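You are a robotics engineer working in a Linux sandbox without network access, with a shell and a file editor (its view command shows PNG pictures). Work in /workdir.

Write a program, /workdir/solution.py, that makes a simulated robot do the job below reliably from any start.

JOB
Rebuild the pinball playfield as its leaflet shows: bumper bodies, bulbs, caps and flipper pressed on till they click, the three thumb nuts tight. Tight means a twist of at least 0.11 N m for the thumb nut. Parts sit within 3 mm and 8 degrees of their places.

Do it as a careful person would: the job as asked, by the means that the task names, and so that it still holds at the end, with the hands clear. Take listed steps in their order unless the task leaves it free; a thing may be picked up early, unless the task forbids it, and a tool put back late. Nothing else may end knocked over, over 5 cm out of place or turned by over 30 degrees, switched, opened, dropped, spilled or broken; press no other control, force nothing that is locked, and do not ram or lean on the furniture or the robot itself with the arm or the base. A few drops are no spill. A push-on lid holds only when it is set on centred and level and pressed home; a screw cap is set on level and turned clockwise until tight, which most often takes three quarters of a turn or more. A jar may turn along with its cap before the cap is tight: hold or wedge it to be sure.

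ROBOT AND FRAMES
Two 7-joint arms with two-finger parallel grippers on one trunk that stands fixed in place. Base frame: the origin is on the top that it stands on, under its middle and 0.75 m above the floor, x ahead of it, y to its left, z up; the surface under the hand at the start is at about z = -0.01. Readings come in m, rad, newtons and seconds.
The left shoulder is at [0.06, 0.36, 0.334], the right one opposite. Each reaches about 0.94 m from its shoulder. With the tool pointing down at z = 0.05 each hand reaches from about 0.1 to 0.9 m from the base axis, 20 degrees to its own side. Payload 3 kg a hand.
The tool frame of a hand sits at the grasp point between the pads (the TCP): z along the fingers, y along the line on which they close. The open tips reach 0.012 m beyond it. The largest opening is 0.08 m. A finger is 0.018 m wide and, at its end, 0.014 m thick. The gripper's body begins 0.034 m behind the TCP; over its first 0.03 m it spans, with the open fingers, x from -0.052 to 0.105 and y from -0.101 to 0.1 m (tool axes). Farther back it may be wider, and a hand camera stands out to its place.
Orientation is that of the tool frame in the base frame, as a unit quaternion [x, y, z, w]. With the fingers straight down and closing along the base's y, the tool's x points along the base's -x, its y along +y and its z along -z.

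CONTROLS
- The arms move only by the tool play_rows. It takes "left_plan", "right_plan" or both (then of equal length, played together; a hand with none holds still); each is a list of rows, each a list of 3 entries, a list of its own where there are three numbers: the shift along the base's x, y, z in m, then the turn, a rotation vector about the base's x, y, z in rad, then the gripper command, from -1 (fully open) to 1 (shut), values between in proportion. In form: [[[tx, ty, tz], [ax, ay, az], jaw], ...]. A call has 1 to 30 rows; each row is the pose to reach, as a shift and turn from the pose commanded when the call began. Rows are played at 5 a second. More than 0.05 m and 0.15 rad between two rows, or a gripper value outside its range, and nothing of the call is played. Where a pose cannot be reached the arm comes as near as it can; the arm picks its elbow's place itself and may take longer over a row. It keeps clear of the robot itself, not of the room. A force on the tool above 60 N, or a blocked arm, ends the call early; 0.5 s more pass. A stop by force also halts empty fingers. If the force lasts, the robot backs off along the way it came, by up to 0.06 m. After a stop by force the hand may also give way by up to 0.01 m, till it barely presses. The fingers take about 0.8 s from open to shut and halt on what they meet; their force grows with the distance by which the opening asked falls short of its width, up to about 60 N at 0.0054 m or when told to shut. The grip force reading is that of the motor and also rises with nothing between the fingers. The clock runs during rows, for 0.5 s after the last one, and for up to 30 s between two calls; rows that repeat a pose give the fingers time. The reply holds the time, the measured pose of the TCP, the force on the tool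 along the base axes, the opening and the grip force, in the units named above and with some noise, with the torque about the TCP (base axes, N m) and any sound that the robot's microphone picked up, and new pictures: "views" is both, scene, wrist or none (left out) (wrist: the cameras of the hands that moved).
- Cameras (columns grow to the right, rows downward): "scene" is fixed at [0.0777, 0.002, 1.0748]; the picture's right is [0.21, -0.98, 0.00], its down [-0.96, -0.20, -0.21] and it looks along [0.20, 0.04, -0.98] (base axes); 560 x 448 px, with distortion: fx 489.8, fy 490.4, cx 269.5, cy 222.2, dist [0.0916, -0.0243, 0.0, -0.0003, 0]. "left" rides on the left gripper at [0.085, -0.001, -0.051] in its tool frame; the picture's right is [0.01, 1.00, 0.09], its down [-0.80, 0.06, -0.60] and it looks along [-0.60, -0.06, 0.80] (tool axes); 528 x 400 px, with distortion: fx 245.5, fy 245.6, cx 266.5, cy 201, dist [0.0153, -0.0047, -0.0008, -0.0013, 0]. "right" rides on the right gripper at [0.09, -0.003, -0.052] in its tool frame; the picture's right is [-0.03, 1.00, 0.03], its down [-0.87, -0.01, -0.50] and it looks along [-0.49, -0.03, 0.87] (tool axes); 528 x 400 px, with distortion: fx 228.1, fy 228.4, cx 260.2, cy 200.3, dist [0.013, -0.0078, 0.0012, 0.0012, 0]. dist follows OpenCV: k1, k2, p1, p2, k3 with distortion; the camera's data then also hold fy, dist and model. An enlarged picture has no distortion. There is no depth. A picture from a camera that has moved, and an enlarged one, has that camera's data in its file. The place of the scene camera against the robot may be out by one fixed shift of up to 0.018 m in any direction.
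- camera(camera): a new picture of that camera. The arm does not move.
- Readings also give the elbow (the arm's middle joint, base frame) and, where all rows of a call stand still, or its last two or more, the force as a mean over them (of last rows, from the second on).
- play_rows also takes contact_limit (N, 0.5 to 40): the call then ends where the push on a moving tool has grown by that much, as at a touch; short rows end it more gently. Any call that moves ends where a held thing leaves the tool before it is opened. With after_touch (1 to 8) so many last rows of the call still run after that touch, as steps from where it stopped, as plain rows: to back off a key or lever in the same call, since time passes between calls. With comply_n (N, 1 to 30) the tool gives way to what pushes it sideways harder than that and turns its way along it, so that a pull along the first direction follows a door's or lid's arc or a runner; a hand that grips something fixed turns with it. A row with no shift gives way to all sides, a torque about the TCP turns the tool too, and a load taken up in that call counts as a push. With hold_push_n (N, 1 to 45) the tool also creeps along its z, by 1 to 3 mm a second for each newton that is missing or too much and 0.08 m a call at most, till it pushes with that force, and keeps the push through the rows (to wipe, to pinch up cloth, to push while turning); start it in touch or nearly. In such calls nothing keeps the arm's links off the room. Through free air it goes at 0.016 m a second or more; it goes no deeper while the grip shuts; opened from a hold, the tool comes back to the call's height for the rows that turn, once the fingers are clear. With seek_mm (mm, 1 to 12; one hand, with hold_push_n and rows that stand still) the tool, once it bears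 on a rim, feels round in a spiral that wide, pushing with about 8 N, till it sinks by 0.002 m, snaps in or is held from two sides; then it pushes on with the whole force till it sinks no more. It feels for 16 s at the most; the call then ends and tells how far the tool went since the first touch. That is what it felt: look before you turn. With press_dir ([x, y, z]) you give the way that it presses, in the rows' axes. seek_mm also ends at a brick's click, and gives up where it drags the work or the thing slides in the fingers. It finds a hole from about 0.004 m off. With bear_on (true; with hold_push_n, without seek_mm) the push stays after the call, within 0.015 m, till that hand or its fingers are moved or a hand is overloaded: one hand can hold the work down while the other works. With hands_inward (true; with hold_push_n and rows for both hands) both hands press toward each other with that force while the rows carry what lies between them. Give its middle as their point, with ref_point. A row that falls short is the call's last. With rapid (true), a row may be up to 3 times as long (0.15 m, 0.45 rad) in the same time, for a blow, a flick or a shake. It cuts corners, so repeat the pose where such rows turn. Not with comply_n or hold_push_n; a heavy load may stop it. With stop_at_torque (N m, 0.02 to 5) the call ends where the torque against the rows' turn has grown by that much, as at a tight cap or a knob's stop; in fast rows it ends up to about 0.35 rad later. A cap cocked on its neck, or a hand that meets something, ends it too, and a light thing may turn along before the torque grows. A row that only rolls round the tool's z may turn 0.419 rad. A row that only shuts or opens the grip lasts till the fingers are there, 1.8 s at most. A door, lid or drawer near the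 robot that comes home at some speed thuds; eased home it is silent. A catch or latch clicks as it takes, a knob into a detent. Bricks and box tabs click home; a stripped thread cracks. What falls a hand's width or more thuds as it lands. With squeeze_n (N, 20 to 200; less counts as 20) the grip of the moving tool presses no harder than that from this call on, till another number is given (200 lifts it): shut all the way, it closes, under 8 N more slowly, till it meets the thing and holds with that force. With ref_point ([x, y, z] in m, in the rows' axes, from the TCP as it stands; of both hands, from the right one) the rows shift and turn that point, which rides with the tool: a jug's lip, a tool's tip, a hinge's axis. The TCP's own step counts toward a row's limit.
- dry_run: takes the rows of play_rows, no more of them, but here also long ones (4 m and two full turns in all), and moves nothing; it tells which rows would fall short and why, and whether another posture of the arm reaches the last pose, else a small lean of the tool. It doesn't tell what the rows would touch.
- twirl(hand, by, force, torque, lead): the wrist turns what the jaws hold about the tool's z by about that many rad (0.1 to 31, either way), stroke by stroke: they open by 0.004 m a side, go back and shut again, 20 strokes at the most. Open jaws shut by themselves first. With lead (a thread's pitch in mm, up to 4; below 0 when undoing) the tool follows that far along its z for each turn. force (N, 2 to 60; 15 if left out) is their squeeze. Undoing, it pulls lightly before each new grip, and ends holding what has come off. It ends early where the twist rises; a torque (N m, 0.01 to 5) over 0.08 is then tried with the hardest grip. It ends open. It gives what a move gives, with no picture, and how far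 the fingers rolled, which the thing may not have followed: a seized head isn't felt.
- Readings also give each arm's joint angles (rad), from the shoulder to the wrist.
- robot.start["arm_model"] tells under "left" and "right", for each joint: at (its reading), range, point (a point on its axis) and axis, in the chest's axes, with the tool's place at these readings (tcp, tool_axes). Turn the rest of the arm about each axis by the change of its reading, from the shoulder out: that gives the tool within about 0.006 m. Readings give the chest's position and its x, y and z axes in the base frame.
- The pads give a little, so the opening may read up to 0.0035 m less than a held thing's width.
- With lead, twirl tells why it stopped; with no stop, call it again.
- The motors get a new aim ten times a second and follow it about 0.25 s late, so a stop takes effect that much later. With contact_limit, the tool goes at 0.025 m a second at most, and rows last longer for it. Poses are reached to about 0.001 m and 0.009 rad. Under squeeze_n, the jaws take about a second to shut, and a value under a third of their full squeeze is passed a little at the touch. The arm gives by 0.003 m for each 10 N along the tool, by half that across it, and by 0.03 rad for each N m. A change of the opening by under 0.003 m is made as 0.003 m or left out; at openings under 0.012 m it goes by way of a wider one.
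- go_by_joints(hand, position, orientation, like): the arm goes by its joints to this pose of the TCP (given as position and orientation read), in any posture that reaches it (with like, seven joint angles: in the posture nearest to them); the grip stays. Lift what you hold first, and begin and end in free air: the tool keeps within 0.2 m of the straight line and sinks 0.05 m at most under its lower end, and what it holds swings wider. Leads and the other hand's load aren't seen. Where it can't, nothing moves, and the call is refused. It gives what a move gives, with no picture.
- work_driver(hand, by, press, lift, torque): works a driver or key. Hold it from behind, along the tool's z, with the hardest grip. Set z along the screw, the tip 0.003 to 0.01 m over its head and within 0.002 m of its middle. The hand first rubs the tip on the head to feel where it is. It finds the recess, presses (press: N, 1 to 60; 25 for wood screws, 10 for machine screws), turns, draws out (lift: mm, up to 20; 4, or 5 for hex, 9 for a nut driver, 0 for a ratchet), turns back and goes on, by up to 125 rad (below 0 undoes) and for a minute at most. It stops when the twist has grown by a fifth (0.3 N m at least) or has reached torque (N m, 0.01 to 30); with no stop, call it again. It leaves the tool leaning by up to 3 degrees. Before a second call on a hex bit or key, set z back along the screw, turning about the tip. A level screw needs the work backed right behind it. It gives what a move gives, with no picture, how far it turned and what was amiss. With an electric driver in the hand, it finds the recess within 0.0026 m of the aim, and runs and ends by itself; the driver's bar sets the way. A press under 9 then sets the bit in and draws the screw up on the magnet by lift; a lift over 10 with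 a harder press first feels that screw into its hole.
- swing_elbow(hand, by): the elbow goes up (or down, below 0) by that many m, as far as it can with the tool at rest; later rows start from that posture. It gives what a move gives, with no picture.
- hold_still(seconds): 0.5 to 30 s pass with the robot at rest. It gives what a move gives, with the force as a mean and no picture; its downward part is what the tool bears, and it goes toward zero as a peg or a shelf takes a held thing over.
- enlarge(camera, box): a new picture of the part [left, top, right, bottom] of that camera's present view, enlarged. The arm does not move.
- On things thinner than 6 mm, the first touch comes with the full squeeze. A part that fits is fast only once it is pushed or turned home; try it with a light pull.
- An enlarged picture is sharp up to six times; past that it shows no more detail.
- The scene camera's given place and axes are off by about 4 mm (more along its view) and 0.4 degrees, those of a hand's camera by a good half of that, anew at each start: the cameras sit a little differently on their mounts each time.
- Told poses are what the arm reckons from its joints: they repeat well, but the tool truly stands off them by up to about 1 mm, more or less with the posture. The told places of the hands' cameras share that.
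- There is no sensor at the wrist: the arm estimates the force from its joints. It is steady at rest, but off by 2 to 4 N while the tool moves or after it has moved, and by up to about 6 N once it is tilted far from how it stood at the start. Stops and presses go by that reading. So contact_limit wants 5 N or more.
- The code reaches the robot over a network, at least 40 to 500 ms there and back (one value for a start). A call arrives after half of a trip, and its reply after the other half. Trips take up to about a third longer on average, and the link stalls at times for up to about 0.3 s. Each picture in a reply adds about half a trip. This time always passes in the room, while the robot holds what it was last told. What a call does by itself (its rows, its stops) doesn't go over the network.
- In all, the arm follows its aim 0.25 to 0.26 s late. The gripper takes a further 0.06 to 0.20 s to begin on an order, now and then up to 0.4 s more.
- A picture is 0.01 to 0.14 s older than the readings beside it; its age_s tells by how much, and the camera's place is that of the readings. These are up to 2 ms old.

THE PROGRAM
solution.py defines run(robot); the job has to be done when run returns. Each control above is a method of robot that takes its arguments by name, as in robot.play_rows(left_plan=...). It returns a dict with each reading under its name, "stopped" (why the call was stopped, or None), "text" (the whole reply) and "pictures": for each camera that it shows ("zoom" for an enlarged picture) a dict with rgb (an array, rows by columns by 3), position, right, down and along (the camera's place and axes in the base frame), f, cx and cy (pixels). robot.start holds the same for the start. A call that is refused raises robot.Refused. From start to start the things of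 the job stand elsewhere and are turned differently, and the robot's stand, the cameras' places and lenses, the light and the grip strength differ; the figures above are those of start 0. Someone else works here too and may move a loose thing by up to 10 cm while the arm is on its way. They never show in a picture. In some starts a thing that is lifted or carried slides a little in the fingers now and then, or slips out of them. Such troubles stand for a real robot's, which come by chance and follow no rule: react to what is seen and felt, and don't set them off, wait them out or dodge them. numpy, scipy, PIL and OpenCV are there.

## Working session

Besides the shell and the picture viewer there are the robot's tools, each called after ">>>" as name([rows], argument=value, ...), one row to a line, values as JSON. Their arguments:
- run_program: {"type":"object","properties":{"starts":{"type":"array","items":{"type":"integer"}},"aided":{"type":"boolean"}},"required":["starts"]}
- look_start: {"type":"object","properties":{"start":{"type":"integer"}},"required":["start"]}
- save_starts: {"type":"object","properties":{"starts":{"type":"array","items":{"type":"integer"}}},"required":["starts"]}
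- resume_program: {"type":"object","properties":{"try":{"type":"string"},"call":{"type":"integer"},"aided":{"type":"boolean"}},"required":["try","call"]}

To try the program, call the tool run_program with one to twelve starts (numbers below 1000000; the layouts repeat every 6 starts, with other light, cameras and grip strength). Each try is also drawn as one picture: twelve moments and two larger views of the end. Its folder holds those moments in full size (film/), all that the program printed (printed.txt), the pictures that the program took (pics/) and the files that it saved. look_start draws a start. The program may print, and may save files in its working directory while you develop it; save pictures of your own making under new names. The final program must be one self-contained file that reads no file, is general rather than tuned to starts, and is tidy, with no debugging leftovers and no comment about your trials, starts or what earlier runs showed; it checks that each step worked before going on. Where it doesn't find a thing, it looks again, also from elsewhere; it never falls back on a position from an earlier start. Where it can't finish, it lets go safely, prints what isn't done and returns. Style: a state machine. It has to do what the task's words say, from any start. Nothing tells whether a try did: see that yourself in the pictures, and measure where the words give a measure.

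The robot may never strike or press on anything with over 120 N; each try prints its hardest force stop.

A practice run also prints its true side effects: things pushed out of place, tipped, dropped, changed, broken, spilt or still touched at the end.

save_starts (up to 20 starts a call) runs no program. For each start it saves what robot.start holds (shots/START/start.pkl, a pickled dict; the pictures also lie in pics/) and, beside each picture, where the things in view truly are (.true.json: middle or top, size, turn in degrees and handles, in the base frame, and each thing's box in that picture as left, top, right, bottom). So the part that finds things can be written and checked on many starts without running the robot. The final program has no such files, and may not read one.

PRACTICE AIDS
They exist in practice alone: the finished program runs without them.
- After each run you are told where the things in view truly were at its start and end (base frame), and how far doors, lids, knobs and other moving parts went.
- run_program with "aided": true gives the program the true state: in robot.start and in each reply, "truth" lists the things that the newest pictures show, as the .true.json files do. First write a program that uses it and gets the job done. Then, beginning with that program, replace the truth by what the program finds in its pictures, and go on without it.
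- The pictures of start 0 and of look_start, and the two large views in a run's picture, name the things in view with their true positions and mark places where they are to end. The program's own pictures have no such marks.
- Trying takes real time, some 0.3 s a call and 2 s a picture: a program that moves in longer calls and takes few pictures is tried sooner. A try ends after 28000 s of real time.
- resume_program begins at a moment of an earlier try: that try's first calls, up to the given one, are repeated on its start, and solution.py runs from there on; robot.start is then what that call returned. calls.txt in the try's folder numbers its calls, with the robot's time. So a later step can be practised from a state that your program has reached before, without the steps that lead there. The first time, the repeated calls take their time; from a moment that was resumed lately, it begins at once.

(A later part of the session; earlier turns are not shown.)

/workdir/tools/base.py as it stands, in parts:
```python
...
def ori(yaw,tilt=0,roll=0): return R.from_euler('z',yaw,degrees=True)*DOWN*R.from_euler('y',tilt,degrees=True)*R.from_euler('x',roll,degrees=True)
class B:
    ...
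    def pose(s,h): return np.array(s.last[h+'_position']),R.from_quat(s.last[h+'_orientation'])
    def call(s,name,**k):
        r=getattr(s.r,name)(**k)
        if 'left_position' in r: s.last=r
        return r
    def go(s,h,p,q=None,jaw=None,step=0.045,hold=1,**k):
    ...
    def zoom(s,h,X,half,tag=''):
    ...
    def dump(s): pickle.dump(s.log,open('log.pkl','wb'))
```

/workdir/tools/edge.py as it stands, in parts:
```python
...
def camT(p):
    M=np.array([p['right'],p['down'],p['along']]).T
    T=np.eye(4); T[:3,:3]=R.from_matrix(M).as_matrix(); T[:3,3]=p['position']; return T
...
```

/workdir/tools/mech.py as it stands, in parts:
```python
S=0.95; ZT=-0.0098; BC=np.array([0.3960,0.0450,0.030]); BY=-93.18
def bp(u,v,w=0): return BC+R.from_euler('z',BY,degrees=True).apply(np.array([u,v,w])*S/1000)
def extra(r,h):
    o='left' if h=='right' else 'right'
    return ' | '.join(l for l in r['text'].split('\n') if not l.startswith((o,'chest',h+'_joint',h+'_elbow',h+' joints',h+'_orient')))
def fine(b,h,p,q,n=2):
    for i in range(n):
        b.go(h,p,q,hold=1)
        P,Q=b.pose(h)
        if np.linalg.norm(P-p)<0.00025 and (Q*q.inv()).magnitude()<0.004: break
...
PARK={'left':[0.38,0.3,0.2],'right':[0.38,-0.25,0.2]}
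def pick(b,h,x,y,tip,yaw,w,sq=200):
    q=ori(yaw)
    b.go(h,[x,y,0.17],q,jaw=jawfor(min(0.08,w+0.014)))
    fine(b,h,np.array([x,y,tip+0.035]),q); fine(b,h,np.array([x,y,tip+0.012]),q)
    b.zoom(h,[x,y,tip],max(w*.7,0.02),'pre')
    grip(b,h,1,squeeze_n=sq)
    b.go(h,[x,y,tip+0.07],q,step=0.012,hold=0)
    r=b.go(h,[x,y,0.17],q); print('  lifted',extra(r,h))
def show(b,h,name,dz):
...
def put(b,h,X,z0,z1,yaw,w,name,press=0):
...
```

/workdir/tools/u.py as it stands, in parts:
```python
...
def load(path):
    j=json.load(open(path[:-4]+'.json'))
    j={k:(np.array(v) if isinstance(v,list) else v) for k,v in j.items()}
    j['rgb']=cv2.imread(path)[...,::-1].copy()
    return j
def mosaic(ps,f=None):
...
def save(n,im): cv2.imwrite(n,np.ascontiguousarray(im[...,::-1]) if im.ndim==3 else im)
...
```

View /tmp/a.png

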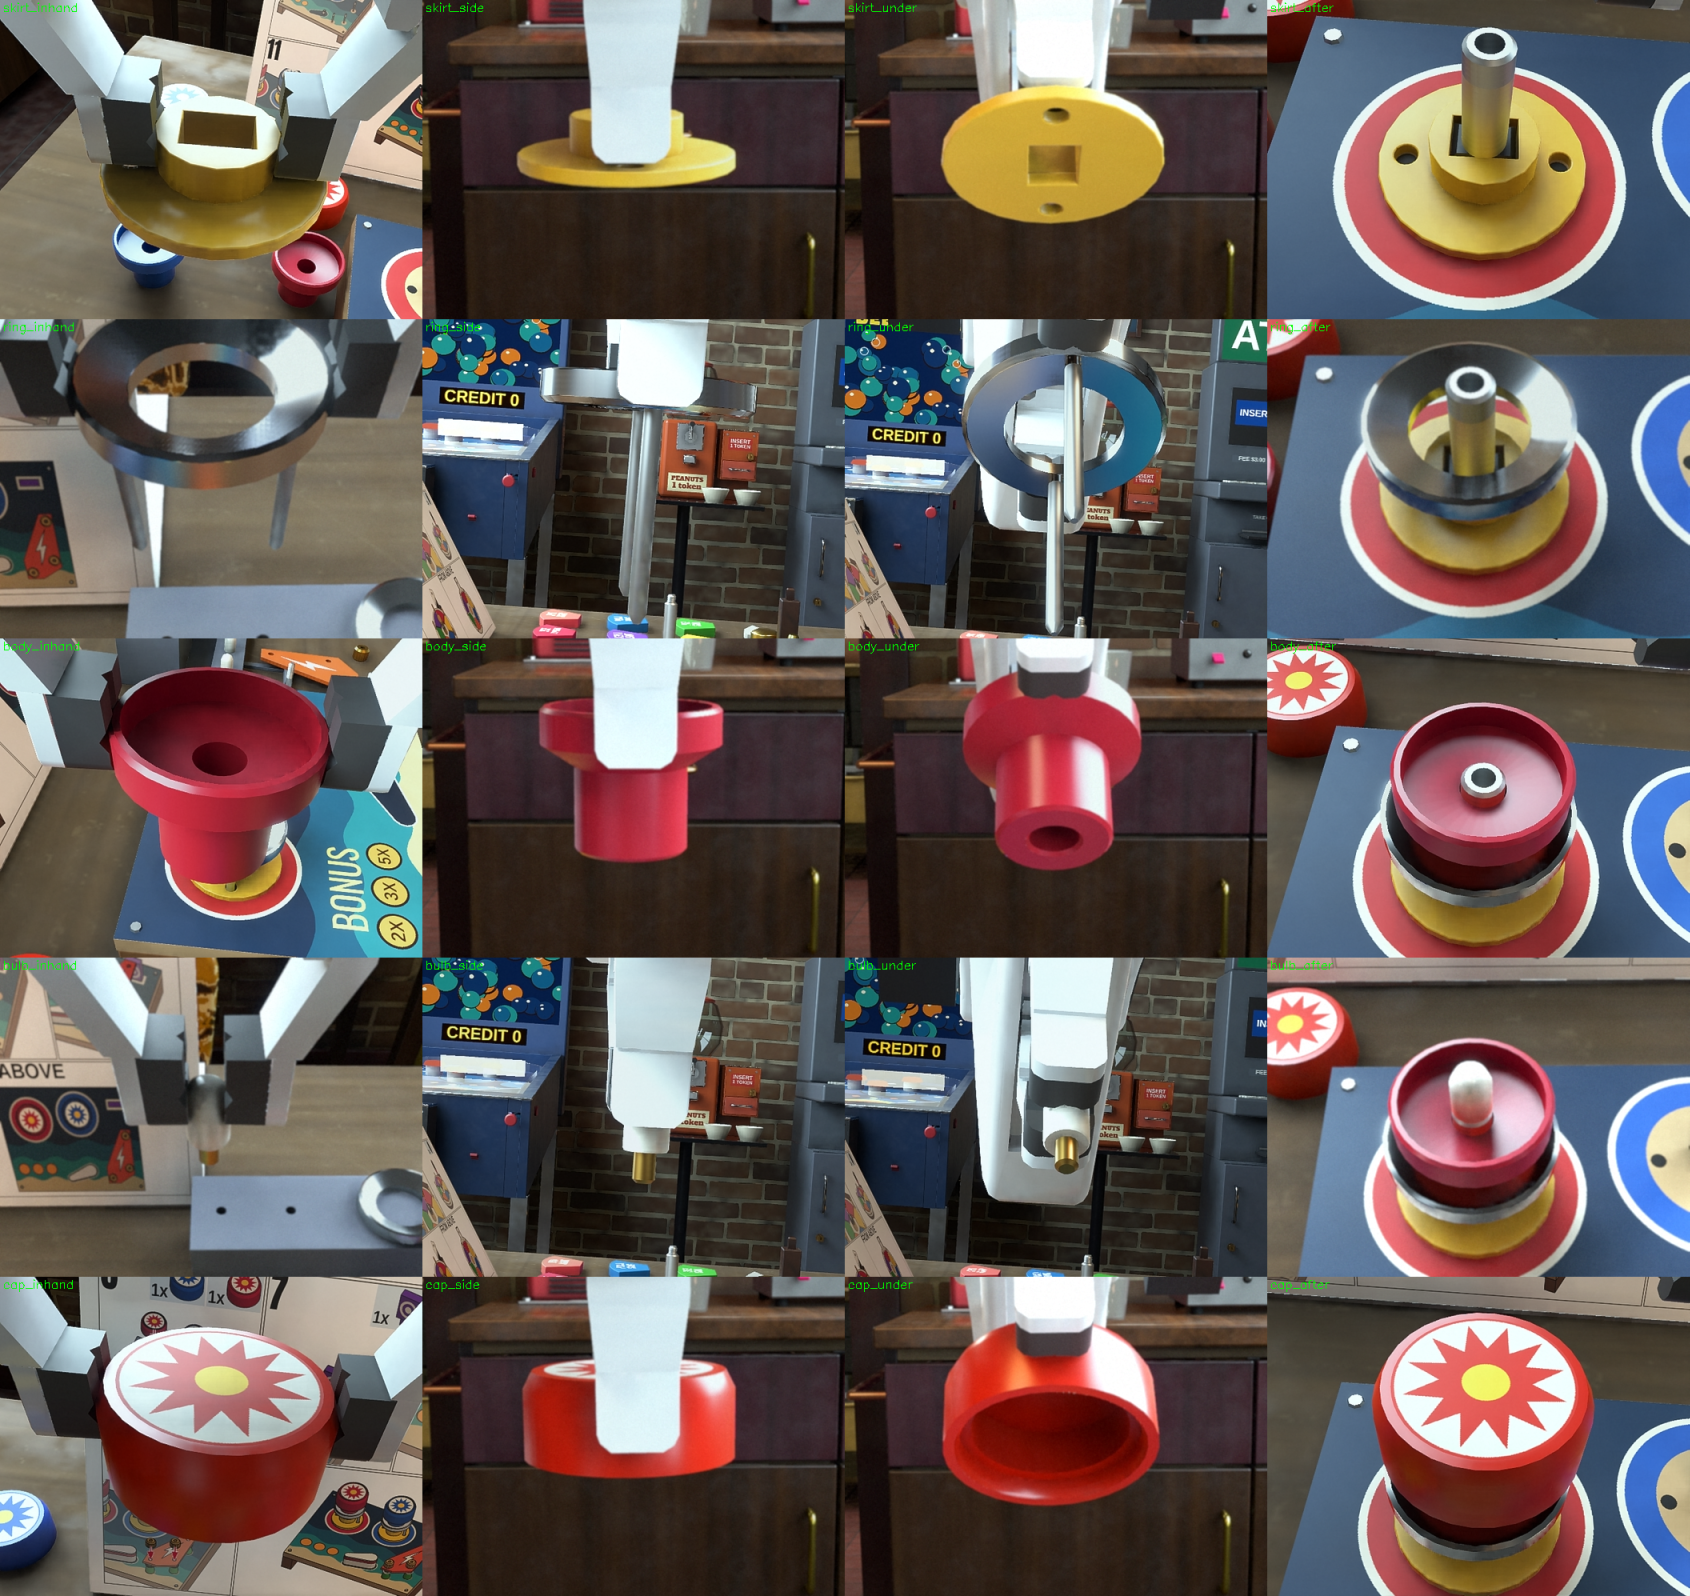

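View /tmp/b.png

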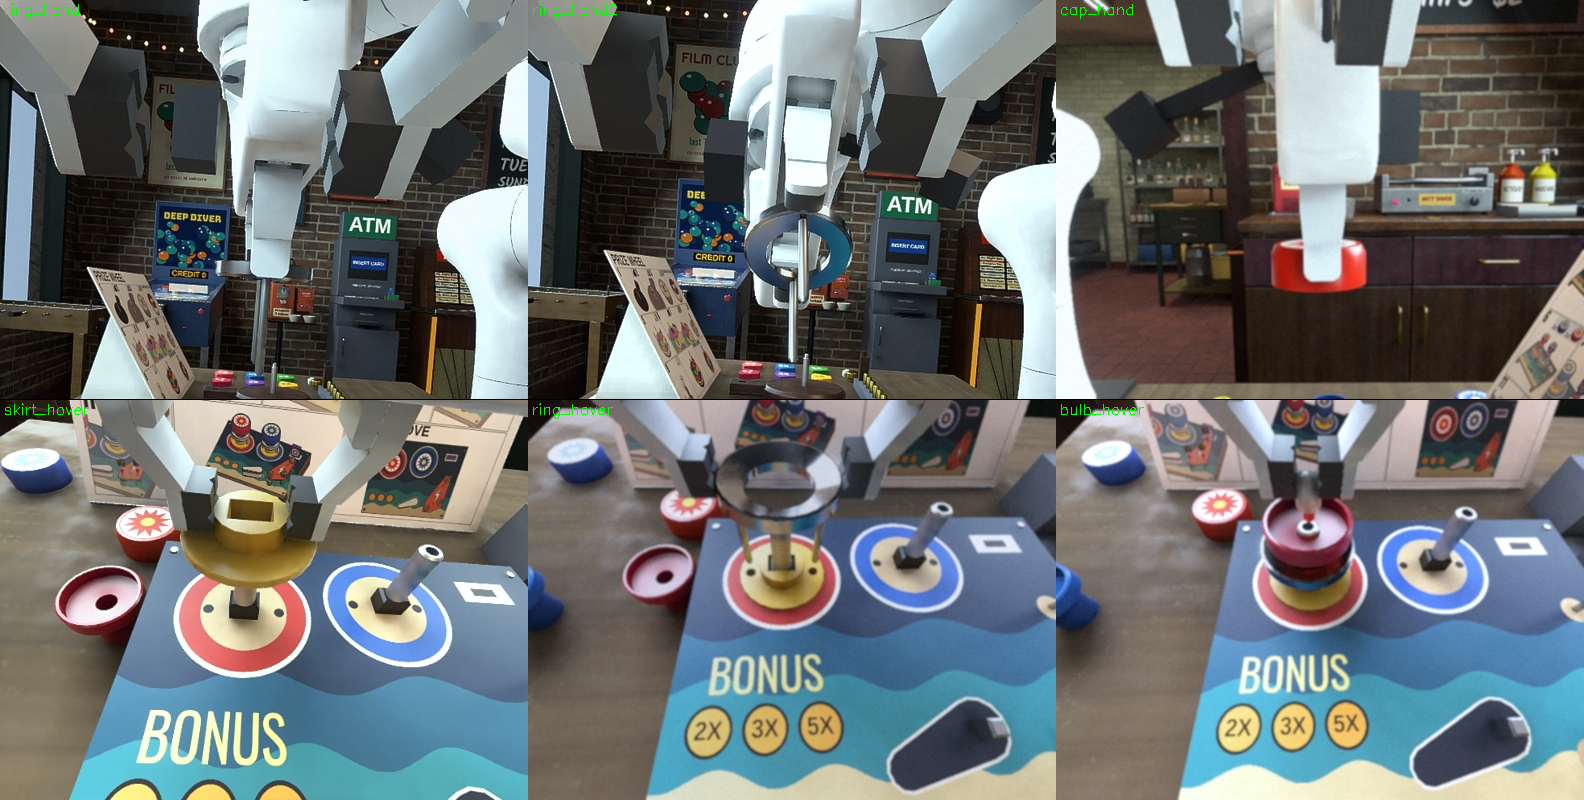

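```bash
cd /workdir && cat > /tmp/m.py <<'EOF'
import sys,pickle; sys.path.insert(0,'tools')
from u import *; from edge import *
from scipy.optimize import least_squares
np.set_printoptions(precision=2,suppress=True,linewidth=160)
L=pickle.load(open('runs/004_start0/log.pkl','rb'))
tags,Bs,S=pickle.load(open('/tmp/bp.pkl','rb'))
Cs=[camT([p for p in L if p['tag']==t][0]) for t in tags]
pts=np.array([[-.1,-.08,0],[.1,-.08,0],[.1,.08,0],[-.1,.08,0]])
B0=se3(np.r_[.396,.045,.0284,0,0,np.radians(-93.18)])
def rr(y):
    B=B0@se3(np.r_[y[:3],0,0,y[3]]/1000); D=se3(y[4:10]/1000)
    return np.concatenate([(ap(C@D,ap(np.linalg.inv(C)@b,pts))-ap(B,pts)).ravel()*1000 for C,b in zip(Cs,Bs)])
r=least_squares(rr,np.zeros(10)); print(r.x); print(r.fun.reshape(-1,4,3).mean(1))
D=se3(r.x[4:10]/1000); B=B0@se3(np.r_[r.x[:3],0,0,r.x[3]]/1000); print(B[:3,3]*1000)
pickle.dump((D,B),open('/tmp/cal0.pkl','wb'))
def ortho(p,T,hx,hy,k):
    g=np.stack(np.meshgrid(np.arange(-hx,hx,1/k),np.arange(hy,-hy,-1/k),[0]),-1)[:,:,0]*S/1000
    uv=pix(p,ap(np.linalg.inv(camT(p)@D)@T,g)).astype(np.float32)
    return cv2.remap(p['rgb'],uv[...,0],uv[...,1],cv2.INTER_CUBIC)
P={p['tag']:p for p in L}
def contours(m,hx,hy,k,eps):
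    for c in cv2.findContours(m.astype(np.uint8),cv2.RETR_LIST,cv2.CHAIN_APPROX_NONE)[0]:
        if cv2.contourArea(c)<8*k*k: continue
        f=lambda q: np.c_[q[:,0]/k-hx,hy-q[:,1]/k]
        A=cv2.contourArea(c)/k/k
        if A<60: print(' hole',f(c[:,0].mean(0)[None]),'r',np.sqrt(A/np.pi))
        else: print(' poly',f(cv2.approxPolyDP(c,eps*k,True)[:,0]).round(1).tolist())
a=ortho(P['shield_0_0'],se3(np.r_[.365,-.18,.0037,0,0,np.radians(-93.18)]),40,60,7)
contours((a[...,0].astype(int)-a[...,2]>70)&(a[...,0]>200),40,60,7,.6)
b=ortho(P['flipper_0_0'],se3(np.r_[.262,-.151,.0112,0,0,np.radians(-31)]),40,30,7)
contours(b[...,1]>160,40,30,7,.2)
m=mosaic([p for p in L if p['tag']=='board_0_0'],1400)
c=ortho(m,B@se3(np.r_[4,-58,0,0,0,0]*S/1000),40,30,7)
contours(c[...,1]<150,40,30,7,.25)
d=ortho(P['target_0_0'],se3(np.r_[.444,-.256,.0378,0,0,np.radians(-93.18)]),20,15,14)
e=ortho(P['nut_0_0'],se3(np.r_[.244,-.072,.0027,0,0,np.radians(-93.18)]),20,15,14)
f=ortho(P['ring_0_0'],se3(np.r_[.52,-.174,.0515,0,0,np.radians(-93.18)]),30,30,14)
save('/tmp/a.png',np.hstack([a,np.vstack([b,c]),np.vstack([d,e])]))
EOF
python3 /tmp/m.py
```

```text
[ 0.01 -0.57  0.24  0.01 -0.41 -2.05  0.07  2.86 -3.86  2.94]
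[[ 0.01  0.11  0.06]
 [-0.1  -0.09  0.33]
 [ 0.09 -0.11  0.13]
 [ 0.16  0.01 -0.3 ]
 [-0.01  0.02 -0.08]
 [-0.14  0.06 -0.14]]
[395.43  45.02  28.64]
 hole [[-18.13 -41.71]] r 3.3074864009577545
 hole [[ 18.65 -21.8 ]] r 3.3280451942800715
 poly [[13.9, 29.6], [4.4, 3.3], [5.1, 2.7], [10.7, 4.1], [11.7, 3.4], [-2.0, -28.7], [0.4, -4.7], [-7.1, -5.4]]
 hole [[18.69 41.94]] r 3.375047650225307
 poly [[28.1, 52.6], [10.1, 52.6], [7.9, 49.1], [-27.9, -19.7], [-27.6, -52.3], [-3.0, -52.4], [28.4, -33.6]]
 poly [[29.0, 9.4], [26.6, 13.3], [22.3, 16.1], [16.9, 16.7], [13.3, 15.6], [-27.1, -5.4], [-29.4, -7.9], [-29.9, -10.3], [-29.6, -12.0], [-29.0, -13.4], [-26.7, -15.4], [-23.3, -16.0], [21.0, -5.6], [25.0, -3.9], [28.1, -0.4], [29.7, 4.6]]
 hole [[23.82  3.16]] r 4.238899417191764
 poly [[34.4, 7.0], [31.0, 11.7], [26.7, 14.6], [20.7, 15.3], [16.1, 13.9], [-24.6, -6.9], [-27.9, -10.4], [-28.7, -13.9], [-27.1, -17.9], [-24.1, -20.3], [-19.1, -20.9], [24.3, -11.0], [29.9, -8.7], [33.7, -4.3], [35.3, 0.7]]
```

View /tmp/a.png

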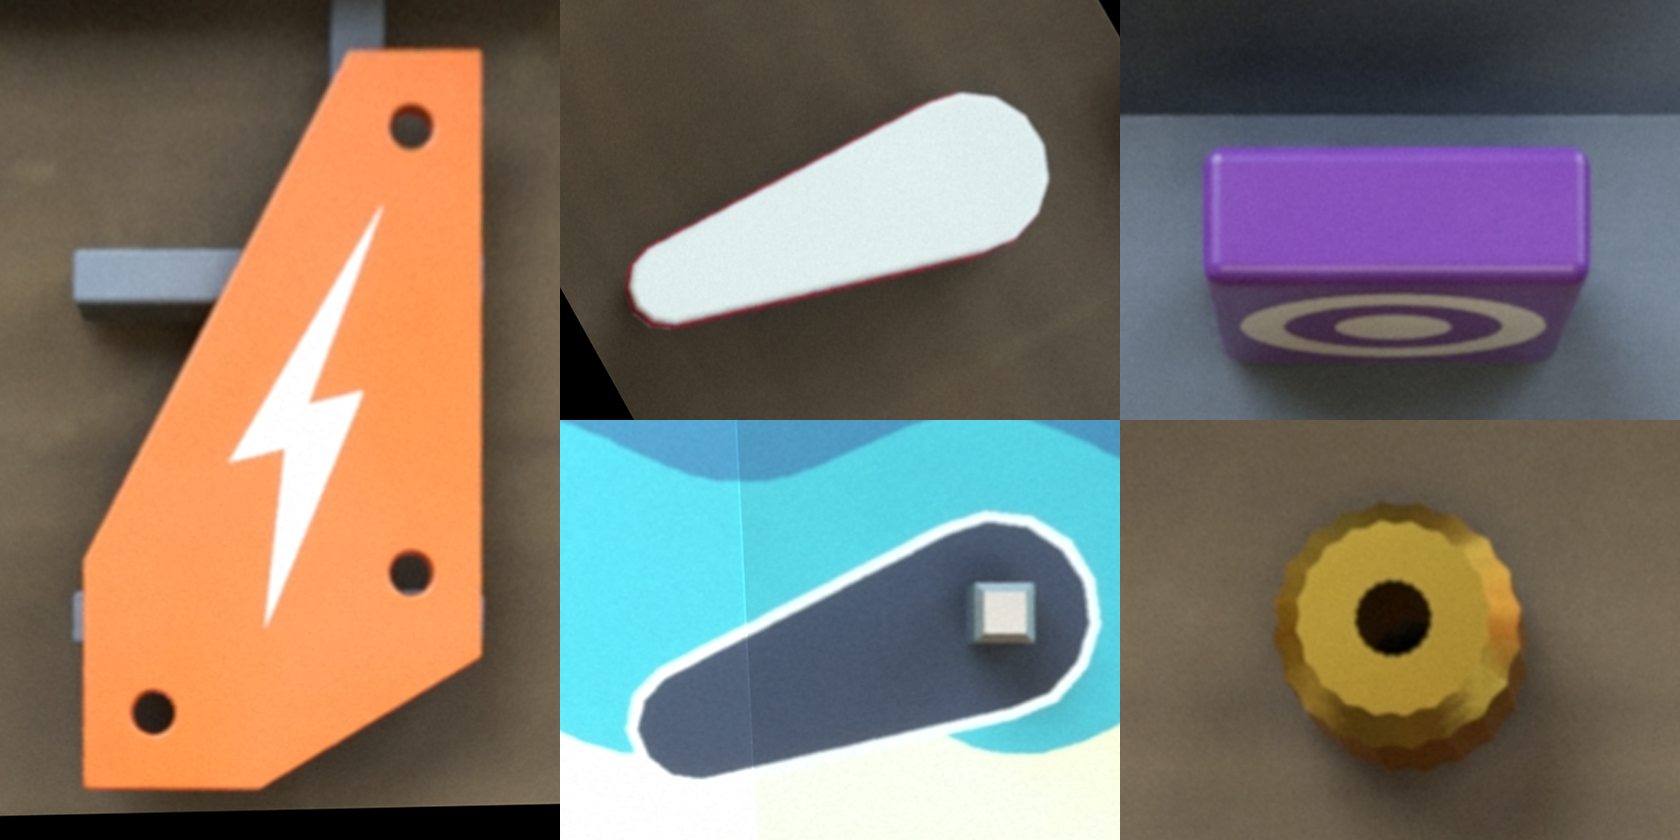

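```bash
cd /workdir && sed -i "s/^        print('go'.*/        if r['stopped'] is None and np.linalg.norm(P-p)>0.004: print('go',h,np.round(p,3),'err',np.round((P-p)*1000,1))/" tools/base.py && sed -i "s/BC=np.array(\[0.3960,0.0450,0.030\])/BC=np.array([0.3954,0.0450,0.0285])/; s/h+'_orient'/h+'_orient',h+'_mean',h+'_moment','t:',h+'_grasp'/; s/' | '.join(l for/' | '.join(l.replace(h+'_','')[:(40 if l.startswith('stopped in row') else 400)] for/" tools/mech.py && cat tools/base.py tools/mech.py > solution.py; cat >> solution.py <<'EOF'
def run(robot):
    b=B(robot); Y=BY+90; zb=BC[2]
    try:
        h='right'; P0,Q0=b.pose(h); c=P0.copy()
        for d in ([-.04,0,0],[0,-.04,0],[0,0,0],[0,0,0],[.0003,0,0],[.0003,0,0],[0,.0005,0],[0,0,-.002],[0,0,-.002],[0,0,-.01],[0,0,-.01],[0,0,.01],[0,0,-.01],[0,0,0]):
            b.call('play_rows',right_plan=[[d,[0,0,0],-1]]*2); c+=d; P,Q=b.pose(h); print(d,np.round((P-c)*1000,1),np.round((Q*Q0.inv()).as_rotvec()*1000))
        for h in PARK: b.go(h,PARK[h],ori(0))
        P,Q=b.pose('left')
        for yaw in (0,-1.5,-3.1):
            r=robot.dry_run(left_plan=[[list(np.array([.188,.357,.12])-P),[0,0,yaw],-1],[list(np.array([.188,.357,.01])-P),[0,0,yaw],-1]]); print(r)
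        P,Q=b.pose('right')
        print(robot.dry_run(right_plan=[[[0,0,-.05],[0,0,0],-1]]))
        print(robot.dry_run(right_plan=[[[0,0.5,0],[0,0,0],-1]]))
        pick(b,'right',0.444,-0.256,0.026,Y+90,0.027); show(b,'right','target',0.01)
        put(b,'right',bp(95,70),zb+0.03+0.016,zb+0.03,Y+90,0.027,'target')
        pick(b,'right',0.262,-0.151,0.001,79,0.06); show(b,'right','flipper',0.005)
        put(b,'right',bp(25.6-18.7,-56-5.4),zb+0.023+0.018,zb+0.023,Y+20,0.06,'flipper',30); b.go('right',PARK['right'],ori(0))
        for (x,y),st in zip([(0.249,0.134),(0.207,0.061),(0.169,0.181)],[(107,12),(107,-52),(70,-72)]):
            pick(b,'right',x,y,0.003,90,0.015)
            if st[1]==12: show(b,'right','post',0.005)
            b.go('left',[.4,.42,.25])
            put(b,'right',bp(*st),zb+0.025+0.038,zb+0.025,Y+90,0.015,'post')
        c=np.array([.365,-.18,0])+R.from_euler('z',BY,degrees=True).apply([0.2e-3,-26.8e-3*S,0])
        pick(b,'right',c[0],c[1],0.0005,Y,0.056); show(b,'right','shield',0.0)
        put(b,'right',bp(88.5,-57),zb+0.0125+0.038,zb+0.0125+0.0247,Y,0.054,'shield')
        pick(b,'right',0.244,-0.072,-0.007,90,0.017); show(b,'right','nut',0.0)
        h='right'; X=bp(107,12); q=ori(Y+90)
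        b.go(h,[X[0],X[1],0.17],q); fine(b,h,np.array([X[0],X[1],zb+0.015+0.038]),q,4); b.zoom(h,X+[0,0,.035],.025,'nut_hover')
        r=b.go(h,[X[0],X[1],zb+0.015+0.026],q,step=0.002,hold=0,contact_limit=5); print(extra(r,h))
        r=b.call('play_rows',right_plan=[[[0,0,0],[0,0,0],1]]*5,hold_push_n=5); print(extra(r,h)); b.zoom(h,X+[0,0,.035],.025,'nut_on')
        for i in range(3):
            r=b.call('twirl',hand=h,by=12,force=20,torque=0.16,lead=1.0); print(r['t'],extra(r,h)); b.zoom(h,X+[0,0,.035],.025,'nut_tw%d'%i)
            print([t for t in robot.camera(camera=h).get('truth',[]) if 'nut' in t['name']])
            if 'tight' in r['text']: break
    finally:
        b.dump()
EOF
```

```text
(no output)
```

>>> run_program(starts=[0], aided=true)

```text
start 0: the program ran to its end; ended at 338 s after 227 calls; force stops 3, the hardest at 214 N; side effects: the hand isn't clear of pin post1; picture: runs/006_start0/film.png
truly, at the start (base frame, m): bumper skirt middle [0.358, 0.244, -0.003], turned -80.0 degrees; bumper ring middle [0.52, -0.174, 0.023], turned -93.0 degrees; bumper skirt middle [0.3, 0.359, -0.003], turned -139.0 degrees; bumper ring middle [0.515, -0.26, 0.023], turned -93.0 degrees; green post middle [0.169, 0.181, 0.003], turned 95.0 degrees; green post middle [0.249, 0.134, 0.003], turned 88.0 degrees; green post middle [0.207, 0.061, 0.003], turned 57.0 degrees; slingshot shield middle [0.365, -0.18, 0.002], turned -93.0 degrees; purple target middle [0.444, -0.256, 0.017], turned -93.0 degrees; red bumper body middle [0.451, 0.198, 0.009], turned 68.0 degrees; white bulb middle [0.45, -0.146, 0.012], turned 87.0 degrees; red bumper cap middle [0.539, 0.195, 0.001], turned 77.0 degrees; blue bumper body middle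 [0.442, 0.298, 0.009], turned 66.0 degrees; white bulb middle [0.447, -0.189, 0.012], turned 87.0 degrees; blue bumper cap middle [0.632, 0.329, 0.001], turned 63.0 degrees; thumb nut middle [0.17, -0.008, -0.003], turned 115.0 degrees
truly, at the end (base frame, m): bumper skirt middle [0.358, 0.244, -0.003], turned -80.0 degrees; bumper skirt middle [0.3, 0.359, -0.003], turned -139.0 degrees; bumper ring middle [0.515, -0.26, 0.023], turned -93.0 degrees; green post middle [0.402, -0.057, 0.041], turned 85.0 degrees; green post middle [0.341, -0.054, 0.041], turned 56.0 degrees; slingshot shield middle [0.362, -0.037, 0.055], turned -93.0 degrees; purple target middle [0.457, -0.049, 0.038], turned -93.0 degrees; red bumper body middle [0.451, 0.198, 0.009], turned 68.0 degrees; white bulb middle [0.45, -0.146, 0.012], turned 87.0 degrees; red bumper cap middle [0.539, 0.195, 0.001], turned 77.0 degrees; blue bumper body middle [0.442, 0.298, 0.009], turned 66.0 degrees; blue bumper cap middle [0.632, 0.329, 0.001], turned 63.0 degrees; thumb nut middle [0.17, -0.008, -0.003], turned 115.0 degrees; thumb nut middle [0.244, -0.072, -0.003], turned 121.0 degrees; thumb nut middle [0.299, -0.238, -0.003], turned 112.0 degrees; white flipper middle [0.262, -0.151, 0.001], turned -31.0 degrees
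 1, the hardest at 78 N
   TRUE {'name': 'green post', 'centre': [0.324, -0.018, 0.041], 'size': [0.015, 0.015, 0.025], 'yaw': 93.0, 'tilt': 0, 'foot_top_z': [0.029, 0.053]}
  grip position: [0.3396, -0.1795, 0.0123] | force: [2.1, 1.8, -1.2] | grip_width: 0.0529 | stops so far: 1, the hardest at 78 N
  lifted position: [0.34, -0.1788, 0.1703] | force: [1.6, -1.1, -3.6] | grip_width: 0.0529 | stops so far: 1, the hardest at 78 N
  down shield goal 0.0657 position: [0.3369, -0.0358, 0.0667] | force: [2.8, -0.9, 1.4] | grip_width: 0.0529 | stops so far: 1, the hardest at 78 N | stopped in row 5 (right hand): the force
  grip position: [0.3369, -0.0358, 0.0666] | force: [3.3, 0.1, -1.4] | grip_width: 0.0619 | stops so far: 1, the hardest at 78 N
   TRUE {'name': 'green post', 'centre': [0.34, -0.054, 0.041], 'size': [0.015, 0.015, 0.025], 'yaw': 56.0, 'tilt': 0, 'foot_top_z': [0.029, 0.053]}
  grip position: [0.2453, -0.0706, 0.0193] | force: [1.6, 0.0, -1.7] | grip_width: 0.0 | stops so far: 3, the hardest at 214 N
  lifted position: [0.2435, -0.0719, 0.1698] | force: [1.4, 1.3, -0.8] | grip_width: 0.0 | stops so far: 3, the hardest at 214 N
position: [0.4011, -0.0575, 0.0751] | force: [3.2, -1.8, 0.1] | grip_width: 0.0 | stops so far: 3, the hardest at 214 N | stopped in row 6 (right hand): the force
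position: [0.4012, -0.0574, 0.0751] | force: [2.6, -2.6, 4.7] | grip_width: 0.0 | stops so far: 3, the hardest at 214 N
330.8 position: [0.4012, -0.0575, 0.0751] | force: [3.7, -0.9, -1.2] | grip_width: 0.0 | stops so far: 3, the hardest at 214 N | fingers rolled: 0.0 | strokes: 0 | stopped: the jaws are shut, and hold nothing
[{'name': 'thumb nut', 'centre': [0.17, -0.008, -0.003], 'size': [0.017, 0.017, 0.012], 'yaw': 115.0, 'tilt': 0, 'foot_top_z': [-0.01, 0.003]}]
334.1 position: [0.4012, -0.0574, 0.0751] | force: [3.8, -0.9, -1.2] | grip_width: 0.0 | stops so far: 3, the hardest at 214 N | fingers rolled: 0.0 | strokes: 0 | stopped: the jaws are shut, and hold nothing
[{'name': 'thumb nut', 'centre': [0.17, -0.008, -0.003], 'size': [0.017, 0.017, 0.012], 'yaw': 115.0, 'tilt': 0, 'foot_top_z': [-0.01, 0.003]}]
337.4 position: [0.4012, -0.0574, 0.0751] | force: [3.6, -0.8, -1.2] | grip_width: 0.0 | stops so far: 3, the hardest at 214 N | fingers rolled: 0.0 | strokes: 0 | stopped: the jaws are shut, and hold nothing
[{'name': 'thumb nut', 'centre': [0.17, -0.008, -0.003], 'size': [0.017, 0.017, 0.012], 'yaw': 115.0, 'tilt': 0, 'foot_top_z': [-0.01, 0.003]}]
```

```bash
cd /workdir && head -c 11000 $(ls -d runs/*/ | tail -1)printed.txt
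```

```text
[-0.04, 0, 0] [ 0.7 -0.3  0. ] [0. 0. 0.]
[0, -0.04, 0] [-0.5 -0.8 -0.2] [0. 0. 0.]
[0, 0, 0] [-0.4  0.  -0.4] [0. 0. 0.]
[0, 0, 0] [-0.4  0.  -0.4] [0. 0. 0.]
[0.0003, 0, 0] [-0.7  0.  -0.4] [0. 0. 0.]
[0.0003, 0, 0] [ 0.   0.  -0.3] [0. 0. 0.]
[0, 0.0005, 0] [ 0.  -0.5 -0.3] [0. 0. 0.]
[0, 0, -0.002] [ 0.  -0.5  0. ] [0. 0. 0.]
[0, 0, -0.002] [ 0.2 -0.6  0. ] [0. 0. 0.]
[0, 0, -0.01] [ 0.1 -0.3  0.3] [0. 0. 0.]
[0, 0, -0.01] [ 0.1 -0.4  0. ] [0. 0. 0.]
[0, 0, 0.01] [ 0.2 -0.4  0.2] [0. 0. 0.]
[0, 0, -0.01] [-0.1 -0.3 -0.1] [0. 0. 0.]
[0, 0, 0] [-0.1 -0.3  0. ] [0. 0. 0.]
{'stopped': None, 'text': "left hand would fall short: row 1, 2 (row 1: the arm would meet the robot's body; short by 0.144 m and 0.0 rad; no clear posture reaches the last pose from here)", 'left hand would fall short': "row 1, 2 (row 1: the arm would meet the robot's body; short by 0.144 m and 0.0 rad; no clear posture reaches the last pose from here)", 'truth': [{'name': 'bumper skirt', 'centre': [0.358, 0.244, -0.003], 'size': [0.055, 0.055, 0.013], 'yaw': -80.0, 'tilt': 0, 'foot_top_z': [-0.01, 0.004]}, {'name': 'bumper ring', 'centre': [0.52, -0.174, 0.023], 'size': [0.053, 0.053, 0.057], 'yaw': -93.0, 'tilt': 0, 'foot_top_z': [-0.006, 0.052]}, {'name': 'bumper skirt', 'centre': [0.3, 0.359, -0.003], 'size': [0.055, 0.055, 0.013], 'yaw': -139.0, 'tilt': 0, 'foot_top_z': [-0.01, 0.004]}, {'name': 'bumper ring', 'centre': [0.515, -0.26, 0.023], 'size': [0.053, 0.053, 0.057], 'yaw': -93.0, 'tilt': 0, 'foot_top_z': [-0.006, 0.052]}, {'name': 'green post', 'centre': [0.169, 0.181, 0.003], 'size': [0.015, 0.015, 0.025], 'yaw': 95.0, 'tilt': 0, 'foot_top_z': [-0.01, 0.015]}, {'name': 'green post', 'centre': [0.249, 0.134, 0.003], 'size': [0.015, 0.015, 0.025], 'yaw': 88.0, 'tilt': 0, 'foot_top_z':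 [-0.01, 0.015]}, {'name': 'green post', 'centre': [0.207, 0.061, 0.003], 'size': [0.015, 0.015, 0.025], 'yaw': 57.0, 'tilt': 0, 'foot_top_z': [-0.01, 0.015]}, {'name': 'slingshot shield', 'centre': [0.365, -0.18, 0.002], 'size': [0.054, 0.101, 0.004], 'yaw': -93.0, 'tilt': 0, 'foot_top_z': [0.0, 0.004]}, {'name': 'purple target', 'centre': [0.444, -0.256, 0.017], 'size': [0.027, 0.01, 0.042], 'yaw': -93.0, 'tilt': 0, 'foot_top_z': [-0.003, 0.038]}, {'name': 'red bumper body', 'centre': [0.451, 0.198, 0.009], 'size': [0.045, 0.045, 0.037], 'yaw': 68.0, 'tilt': 0, 'foot_top_z': [-0.01, 0.027]}, {'name': 'white bulb', 'centre': [0.45, -0.146, 0.012], 'size': [0.011, 0.011, 0.024], 'yaw': 87.0, 'tilt': 0, 'foot_top_z': [0.0, 0.024]}, {'name': 'red bumper cap', 'centre': [0.539, 0.195, 0.001], 'size': [0.053, 0.053, 0.022], 'yaw': 77.0, 'tilt': 0, 'foot_top_z': [-0.01, 0.012]}, {'name': 'blue bumper body', 'centre': [0.442, 0.298, 0.009], 'size': [0.045, 0.045, 0.037], 'yaw': 66.0, 'tilt': 0, 'foot_top_z': [-0.01, 0.027]}, {'name': 'white bulb', 'centre': [0.447, -0.189, 0.012], 'size': [0.011, 0.011, 0.024], 'yaw': 87.0, 'tilt': 0, 'foot_top_z': [0.0, 0.024]}, {'name': 'blue bumper cap', 'centre': [0.632, 0.329, 0.001], 'size': [0.053, 0.053, 0.022], 'yaw': 63.0, 'tilt': 0, 'foot_top_z': [-0.01, 0.012]}, {'name': 'thumb nut', 'centre': [0.17, -0.008, -0.003], 'size': [0.017, 0.017, 0.012], 'yaw': 115.0, 'tilt': 0, 'foot_top_z': [-0.01, 0.003]}], 'pictures': {}}
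{'stopped': None, 'text': "left hand would fall short: row 1, 2 (row 1: the arm would meet the robot's body; short by 0.144 m and 1.012 rad; no clear posture reaches the last pose from here)", 'left hand would fall short': "row 1, 2 (row 1: the arm would meet the robot's body; short by 0.144 m and 1.012 rad; no clear posture reaches the last pose from here)", 'truth': [{'name': 'bumper skirt', 'centre': [0.358, 0.244, -0.003], 'size': [0.055, 0.055, 0.013], 'yaw': -80.0, 'tilt': 0, 'foot_top_z': [-0.01, 0.004]}, {'name': 'bumper ring', 'centre': [0.52, -0.174, 0.023], 'size': [0.053, 0.053, 0.057], 'yaw': -93.0, 'tilt': 0, 'foot_top_z': [-0.006, 0.052]}, {'name': 'bumper skirt', 'centre': [0.3, 0.359, -0.003], 'size': [0.055, 0.055, 0.013], 'yaw': -139.0, 'tilt': 0, 'foot_top_z': [-0.01, 0.004]}, {'name': 'bumper ring', 'centre': [0.515, -0.26, 0.023], 'size': [0.053, 0.053, 0.057], 'yaw': -93.0, 'tilt': 0, 'foot_top_z': [-0.006, 0.052]}, {'name': 'green post', 'centre': [0.169, 0.181, 0.003], 'size': [0.015, 0.015, 0.025], 'yaw': 95.0, 'tilt': 0, 'foot_top_z': [-0.01, 0.015]}, {'name': 'green post', 'centre': [0.249, 0.134, 0.003], 'size': [0.015, 0.015, 0.025], 'yaw': 88.0, 'tilt': 0, 'foot_top_z': [-0.01, 0.015]}, {'name': 'green post', 'centre': [0.207, 0.061, 0.003], 'size': [0.015, 0.015, 0.025], 'yaw': 57.0, 'tilt': 0, 'foot_top_z': [-0.01, 0.015]}, {'name': 'slingshot shield', 'centre': [0.365, -0.18, 0.002], 'size': [0.054, 0.101, 0.004], 'yaw': -93.0, 'tilt': 0, 'foot_top_z': [0.0, 0.004]}, {'name': 'purple target', 'centre': [0.444, -0.256, 0.017], 'size': [0.027, 0.01, 0.042], 'yaw': -93.0, 'tilt': 0, 'foot_top_z': [-0.003, 0.038]}, {'name': 'red bumper body', 'centre': [0.451, 0.198, 0.009], 'size': [0.045, 0.045, 0.037], 'yaw': 68.0, 'tilt': 0, 'foot_top_z':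 [-0.01, 0.027]}, {'name': 'white bulb', 'centre': [0.45, -0.146, 0.012], 'size': [0.011, 0.011, 0.024], 'yaw': 87.0, 'tilt': 0, 'foot_top_z': [0.0, 0.024]}, {'name': 'red bumper cap', 'centre': [0.539, 0.195, 0.001], 'size': [0.053, 0.053, 0.022], 'yaw': 77.0, 'tilt': 0, 'foot_top_z': [-0.01, 0.012]}, {'name': 'blue bumper body', 'centre': [0.442, 0.298, 0.009], 'size': [0.045, 0.045, 0.037], 'yaw': 66.0, 'tilt': 0, 'foot_top_z': [-0.01, 0.027]}, {'name': 'white bulb', 'centre': [0.447, -0.189, 0.012], 'size': [0.011, 0.011, 0.024], 'yaw': 87.0, 'tilt': 0, 'foot_top_z': [0.0, 0.024]}, {'name': 'blue bumper cap', 'centre': [0.632, 0.329, 0.001], 'size': [0.053, 0.053, 0.022], 'yaw': 63.0, 'tilt': 0, 'foot_top_z': [-0.01, 0.012]}, {'name': 'thumb nut', 'centre': [0.17, -0.008, -0.003], 'size': [0.017, 0.017, 0.012], 'yaw': 115.0, 'tilt': 0, 'foot_top_z': [-0.01, 0.003]}], 'pictures': {}}
{'stopped': None, 'text': "left hand would fall short: row 1, 2 (row 1: the arm would meet the robot's body; short by 0.143 m and 2.059 rad; no clear posture reaches the last pose from here; it does with the tool turned by [-0.017, 0.524, 0.0] rad about the base axes)", 'left hand would fall short': "row 1, 2 (row 1: the arm would meet the robot's body; short by 0.143 m and 2.059 rad; no clear posture reaches the last pose from here; it does with the tool turned by [-0.017, 0.524, 0.0] rad about the base axes)", 'truth': [{'name': 'bumper skirt', 'centre': [0.358, 0.244, -0.003], 'size': [0.055, 0.055, 0.013], 'yaw': -80.0, 'tilt': 0, 'foot_top_z': [-0.01, 0.004]}, {'name': 'bumper ring', 'centre': [0.52, -0.174, 0.023], 'size': [0.053, 0.053, 0.057], 'yaw': -93.0, 'tilt': 0, 'foot_top_z': [-0.006, 0.052]}, {'name': 'bumper skirt', 'centre': [0.3, 0.359, -0.003], 'size': [0.055, 0.055, 0.013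], 'yaw': -139.0, 'tilt': 0, 'foot_top_z': [-0.01, 0.004]}, {'name': 'bumper ring', 'centre': [0.515, -0.26, 0.023], 'size': [0.053, 0.053, 0.057], 'yaw': -93.0, 'tilt': 0, 'foot_top_z': [-0.006, 0.052]}, {'name': 'green post', 'centre': [0.169, 0.181, 0.003], 'size': [0.015, 0.015, 0.025], 'yaw': 95.0, 'tilt': 0, 'foot_top_z': [-0.01, 0.015]}, {'name': 'green post', 'centre': [0.249, 0.134, 0.003], 'size': [0.015, 0.015, 0.025], 'yaw': 88.0, 'tilt': 0, 'foot_top_z': [-0.01, 0.015]}, {'name': 'green post', 'centre': [0.207, 0.061, 0.003], 'size': [0.015, 0.015, 0.025], 'yaw': 57.0, 'tilt': 0, 'foot_top_z': [-0.01, 0.015]}, {'name': 'slingshot shield', 'centre': [0.365, -0.18, 0.002], 'size': [0.054, 0.101, 0.004], 'yaw': -93.0, 'tilt': 0, 'foot_top_z': [0.0, 0.004]}, {'name': 'purple target', 'centre': [0.444, -0.256, 0.017], 'size': [0.027, 0.01, 0.042], 'yaw': -93.0, 'tilt': 0, 'foot_top_z': [-0.003, 0.038]}, {'name': 'red bumper body', 'centre': [0.451, 0.198, 0.009], 'size': [0.045, 0.045, 0.037], 'yaw': 68.0, 'tilt': 0, 'foot_top_z': [-0.01, 0.027]}, {'name': 'white bulb', 'centre': [0.45, -0.146, 0.012], 'size': [0.011, 0.011, 0.024], 'yaw': 87.0, 'tilt': 0, 'foot_top_z': [0.0, 0.024]}, {'name': 'red bumper cap', 'centre': [0.539, 0.195, 0.001], 'size': [0.053, 0.053, 0.022], 'yaw': 77.0, 'tilt': 0, 'foot_top_z': [-0.01, 0.012]}, {'name': 'blue bumper body', 'centre': [0.442, 0.298, 0.009], 'size': [0.045, 0.045, 0.037], 'yaw': 66.0, 'tilt': 0, 'foot_top_z': [-0.01, 0.027]}, {'name': 'white bulb', 'centre': [0.447, -0.189, 0.012], 'size': [0.011, 0.011, 0.024], 'yaw': 87.0, 'tilt': 0, 'foot_top_z': [0.0, 0.024]}, {'name': 'blue bumper cap', 'centre': [0.632, 0.329, 0.001], 'size': [0.053, 0.053, 0.022], 'yaw': 63.0, 'tilt': 0, 'foot_top_z': [-0.01, 0.012]}, {'name':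 'thumb nut', 'centre': [0.17, -0.008, -0.003], 'size': [0.017, 0.017, 0.012], 'yaw': 115.0, 'tilt': 0, 'foot_top_z': [-0.01, 0.003]}], 'pictures': {}}
{'stopped': None, 'text': 'every row is in reach', 'every row is in reach': '', 'truth': [{'name': 'bumper skirt', 'centre': [0.358, 0.244, -0.003], 'size': [0.055, 0.055, 0.013], 'yaw': -80.0, 'tilt': 0, 'foot_top_z': [-0.01, 0.004]}, {'name': 'bumper ring', 'centre': [0.52, -0.174, 0.023], 'size': [0.053, 0.053, 0.057], 'yaw': -93.0, 'tilt': 0, 'foot_top_z': [-0.006, 0.052]}, {'name': 'bumper skirt', 'centre': [0.3, 0.359, -0.003], 'size': [0.055, 0.055, 0.013], 'yaw': -139.0, 'tilt': 0, 'foot_top_z': [-0.01, 0.004]}, {'name': 'bumper ring', 'centre': [0.515, -0.26, 0.023], 'size': [0.053, 0.053, 0.057], 'yaw': -93.0, 'tilt': 0, 'foot_top_z': [-0.006, 0.052]}, {'name': 'green post', 'centre': [0.169, 0.181, 0.003], 'size': [0.015, 0.015, 0.025], 'yaw': 95.0, 'tilt': 0, 'foot_top_z': [-0.01, 0.015]}, {'name': 'green post', 'centre': [0.249, 0.134, 0.003], 'size': [0.015, 0.015, 0.025], 'yaw': 88.0, 'tilt': 0, 'foot_top_z': [-0.01, 0.015]}, {'name': 'green post', 'centre': [0.207, 0.061, 0.003], 'size': [0.015, 0.015, 0.025], 'yaw': 57.0, 'tilt': 0, 'foot_top_z': [-0.01, 0.015]}, {'name': 'slingshot shield', 'centre': [0.365, -0.18, 0.002], 'size': [0.054, 0.101, 0.004], 'yaw': -93.0, 'tilt': 0, 'foot_top_z': [0.0, 0.004]}, {'name': 'purple target', 'centre': [0.444, -0.256, 0.017], 'size': [0.027, 0.01, 0.042], 'yaw': -93.0, 'tilt': 0, 'foot_top_z': [-0.003, 0.038]}, {'name': 'red bumper body', 'centre': [0.451, 0.198, 0.009], 'size': [0.045, 0.045, 0.037], 'yaw': 68.0, 'tilt': 0, 'foot_top_z': [-0.01, 0.027]}, {'name': 'white bulb', 'centre': [0.45, -0.146, 0.012], 'size': [0.011, 0.011, 0.024], 'yaw': 87.0, 'tilt': 0,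 'foot_top_z': [0.0, 0.024]}, {'name': 'red bumper cap', 'centre': [0.539, 0.195, 0.001], 'size': [0.053, 0.053, 0.022], 'yaw': 77.0, 'tilt': 0, 'foot_top_z': [-0.01, 0.012]}, {'name': 'blue bumper body', 'centre': [0.442, 0.298, 0.009], 'size': [0.045, 0.045, 0.037], 'yaw': 66.0, 'tilt': 0, 'foot_top_z': [-0.01, 0.027]}, {'name': 'white bulb', 'centre': [0.447, -0.189, 0.012], 'size': [0.011, 0.011, 0.024], 'yaw': 87.0, 'tilt': 0, 'foot_top_z': [0.0, 0.024]}, {'name': 'blue bumper cap', 'centre': [0.632, 0.3
```

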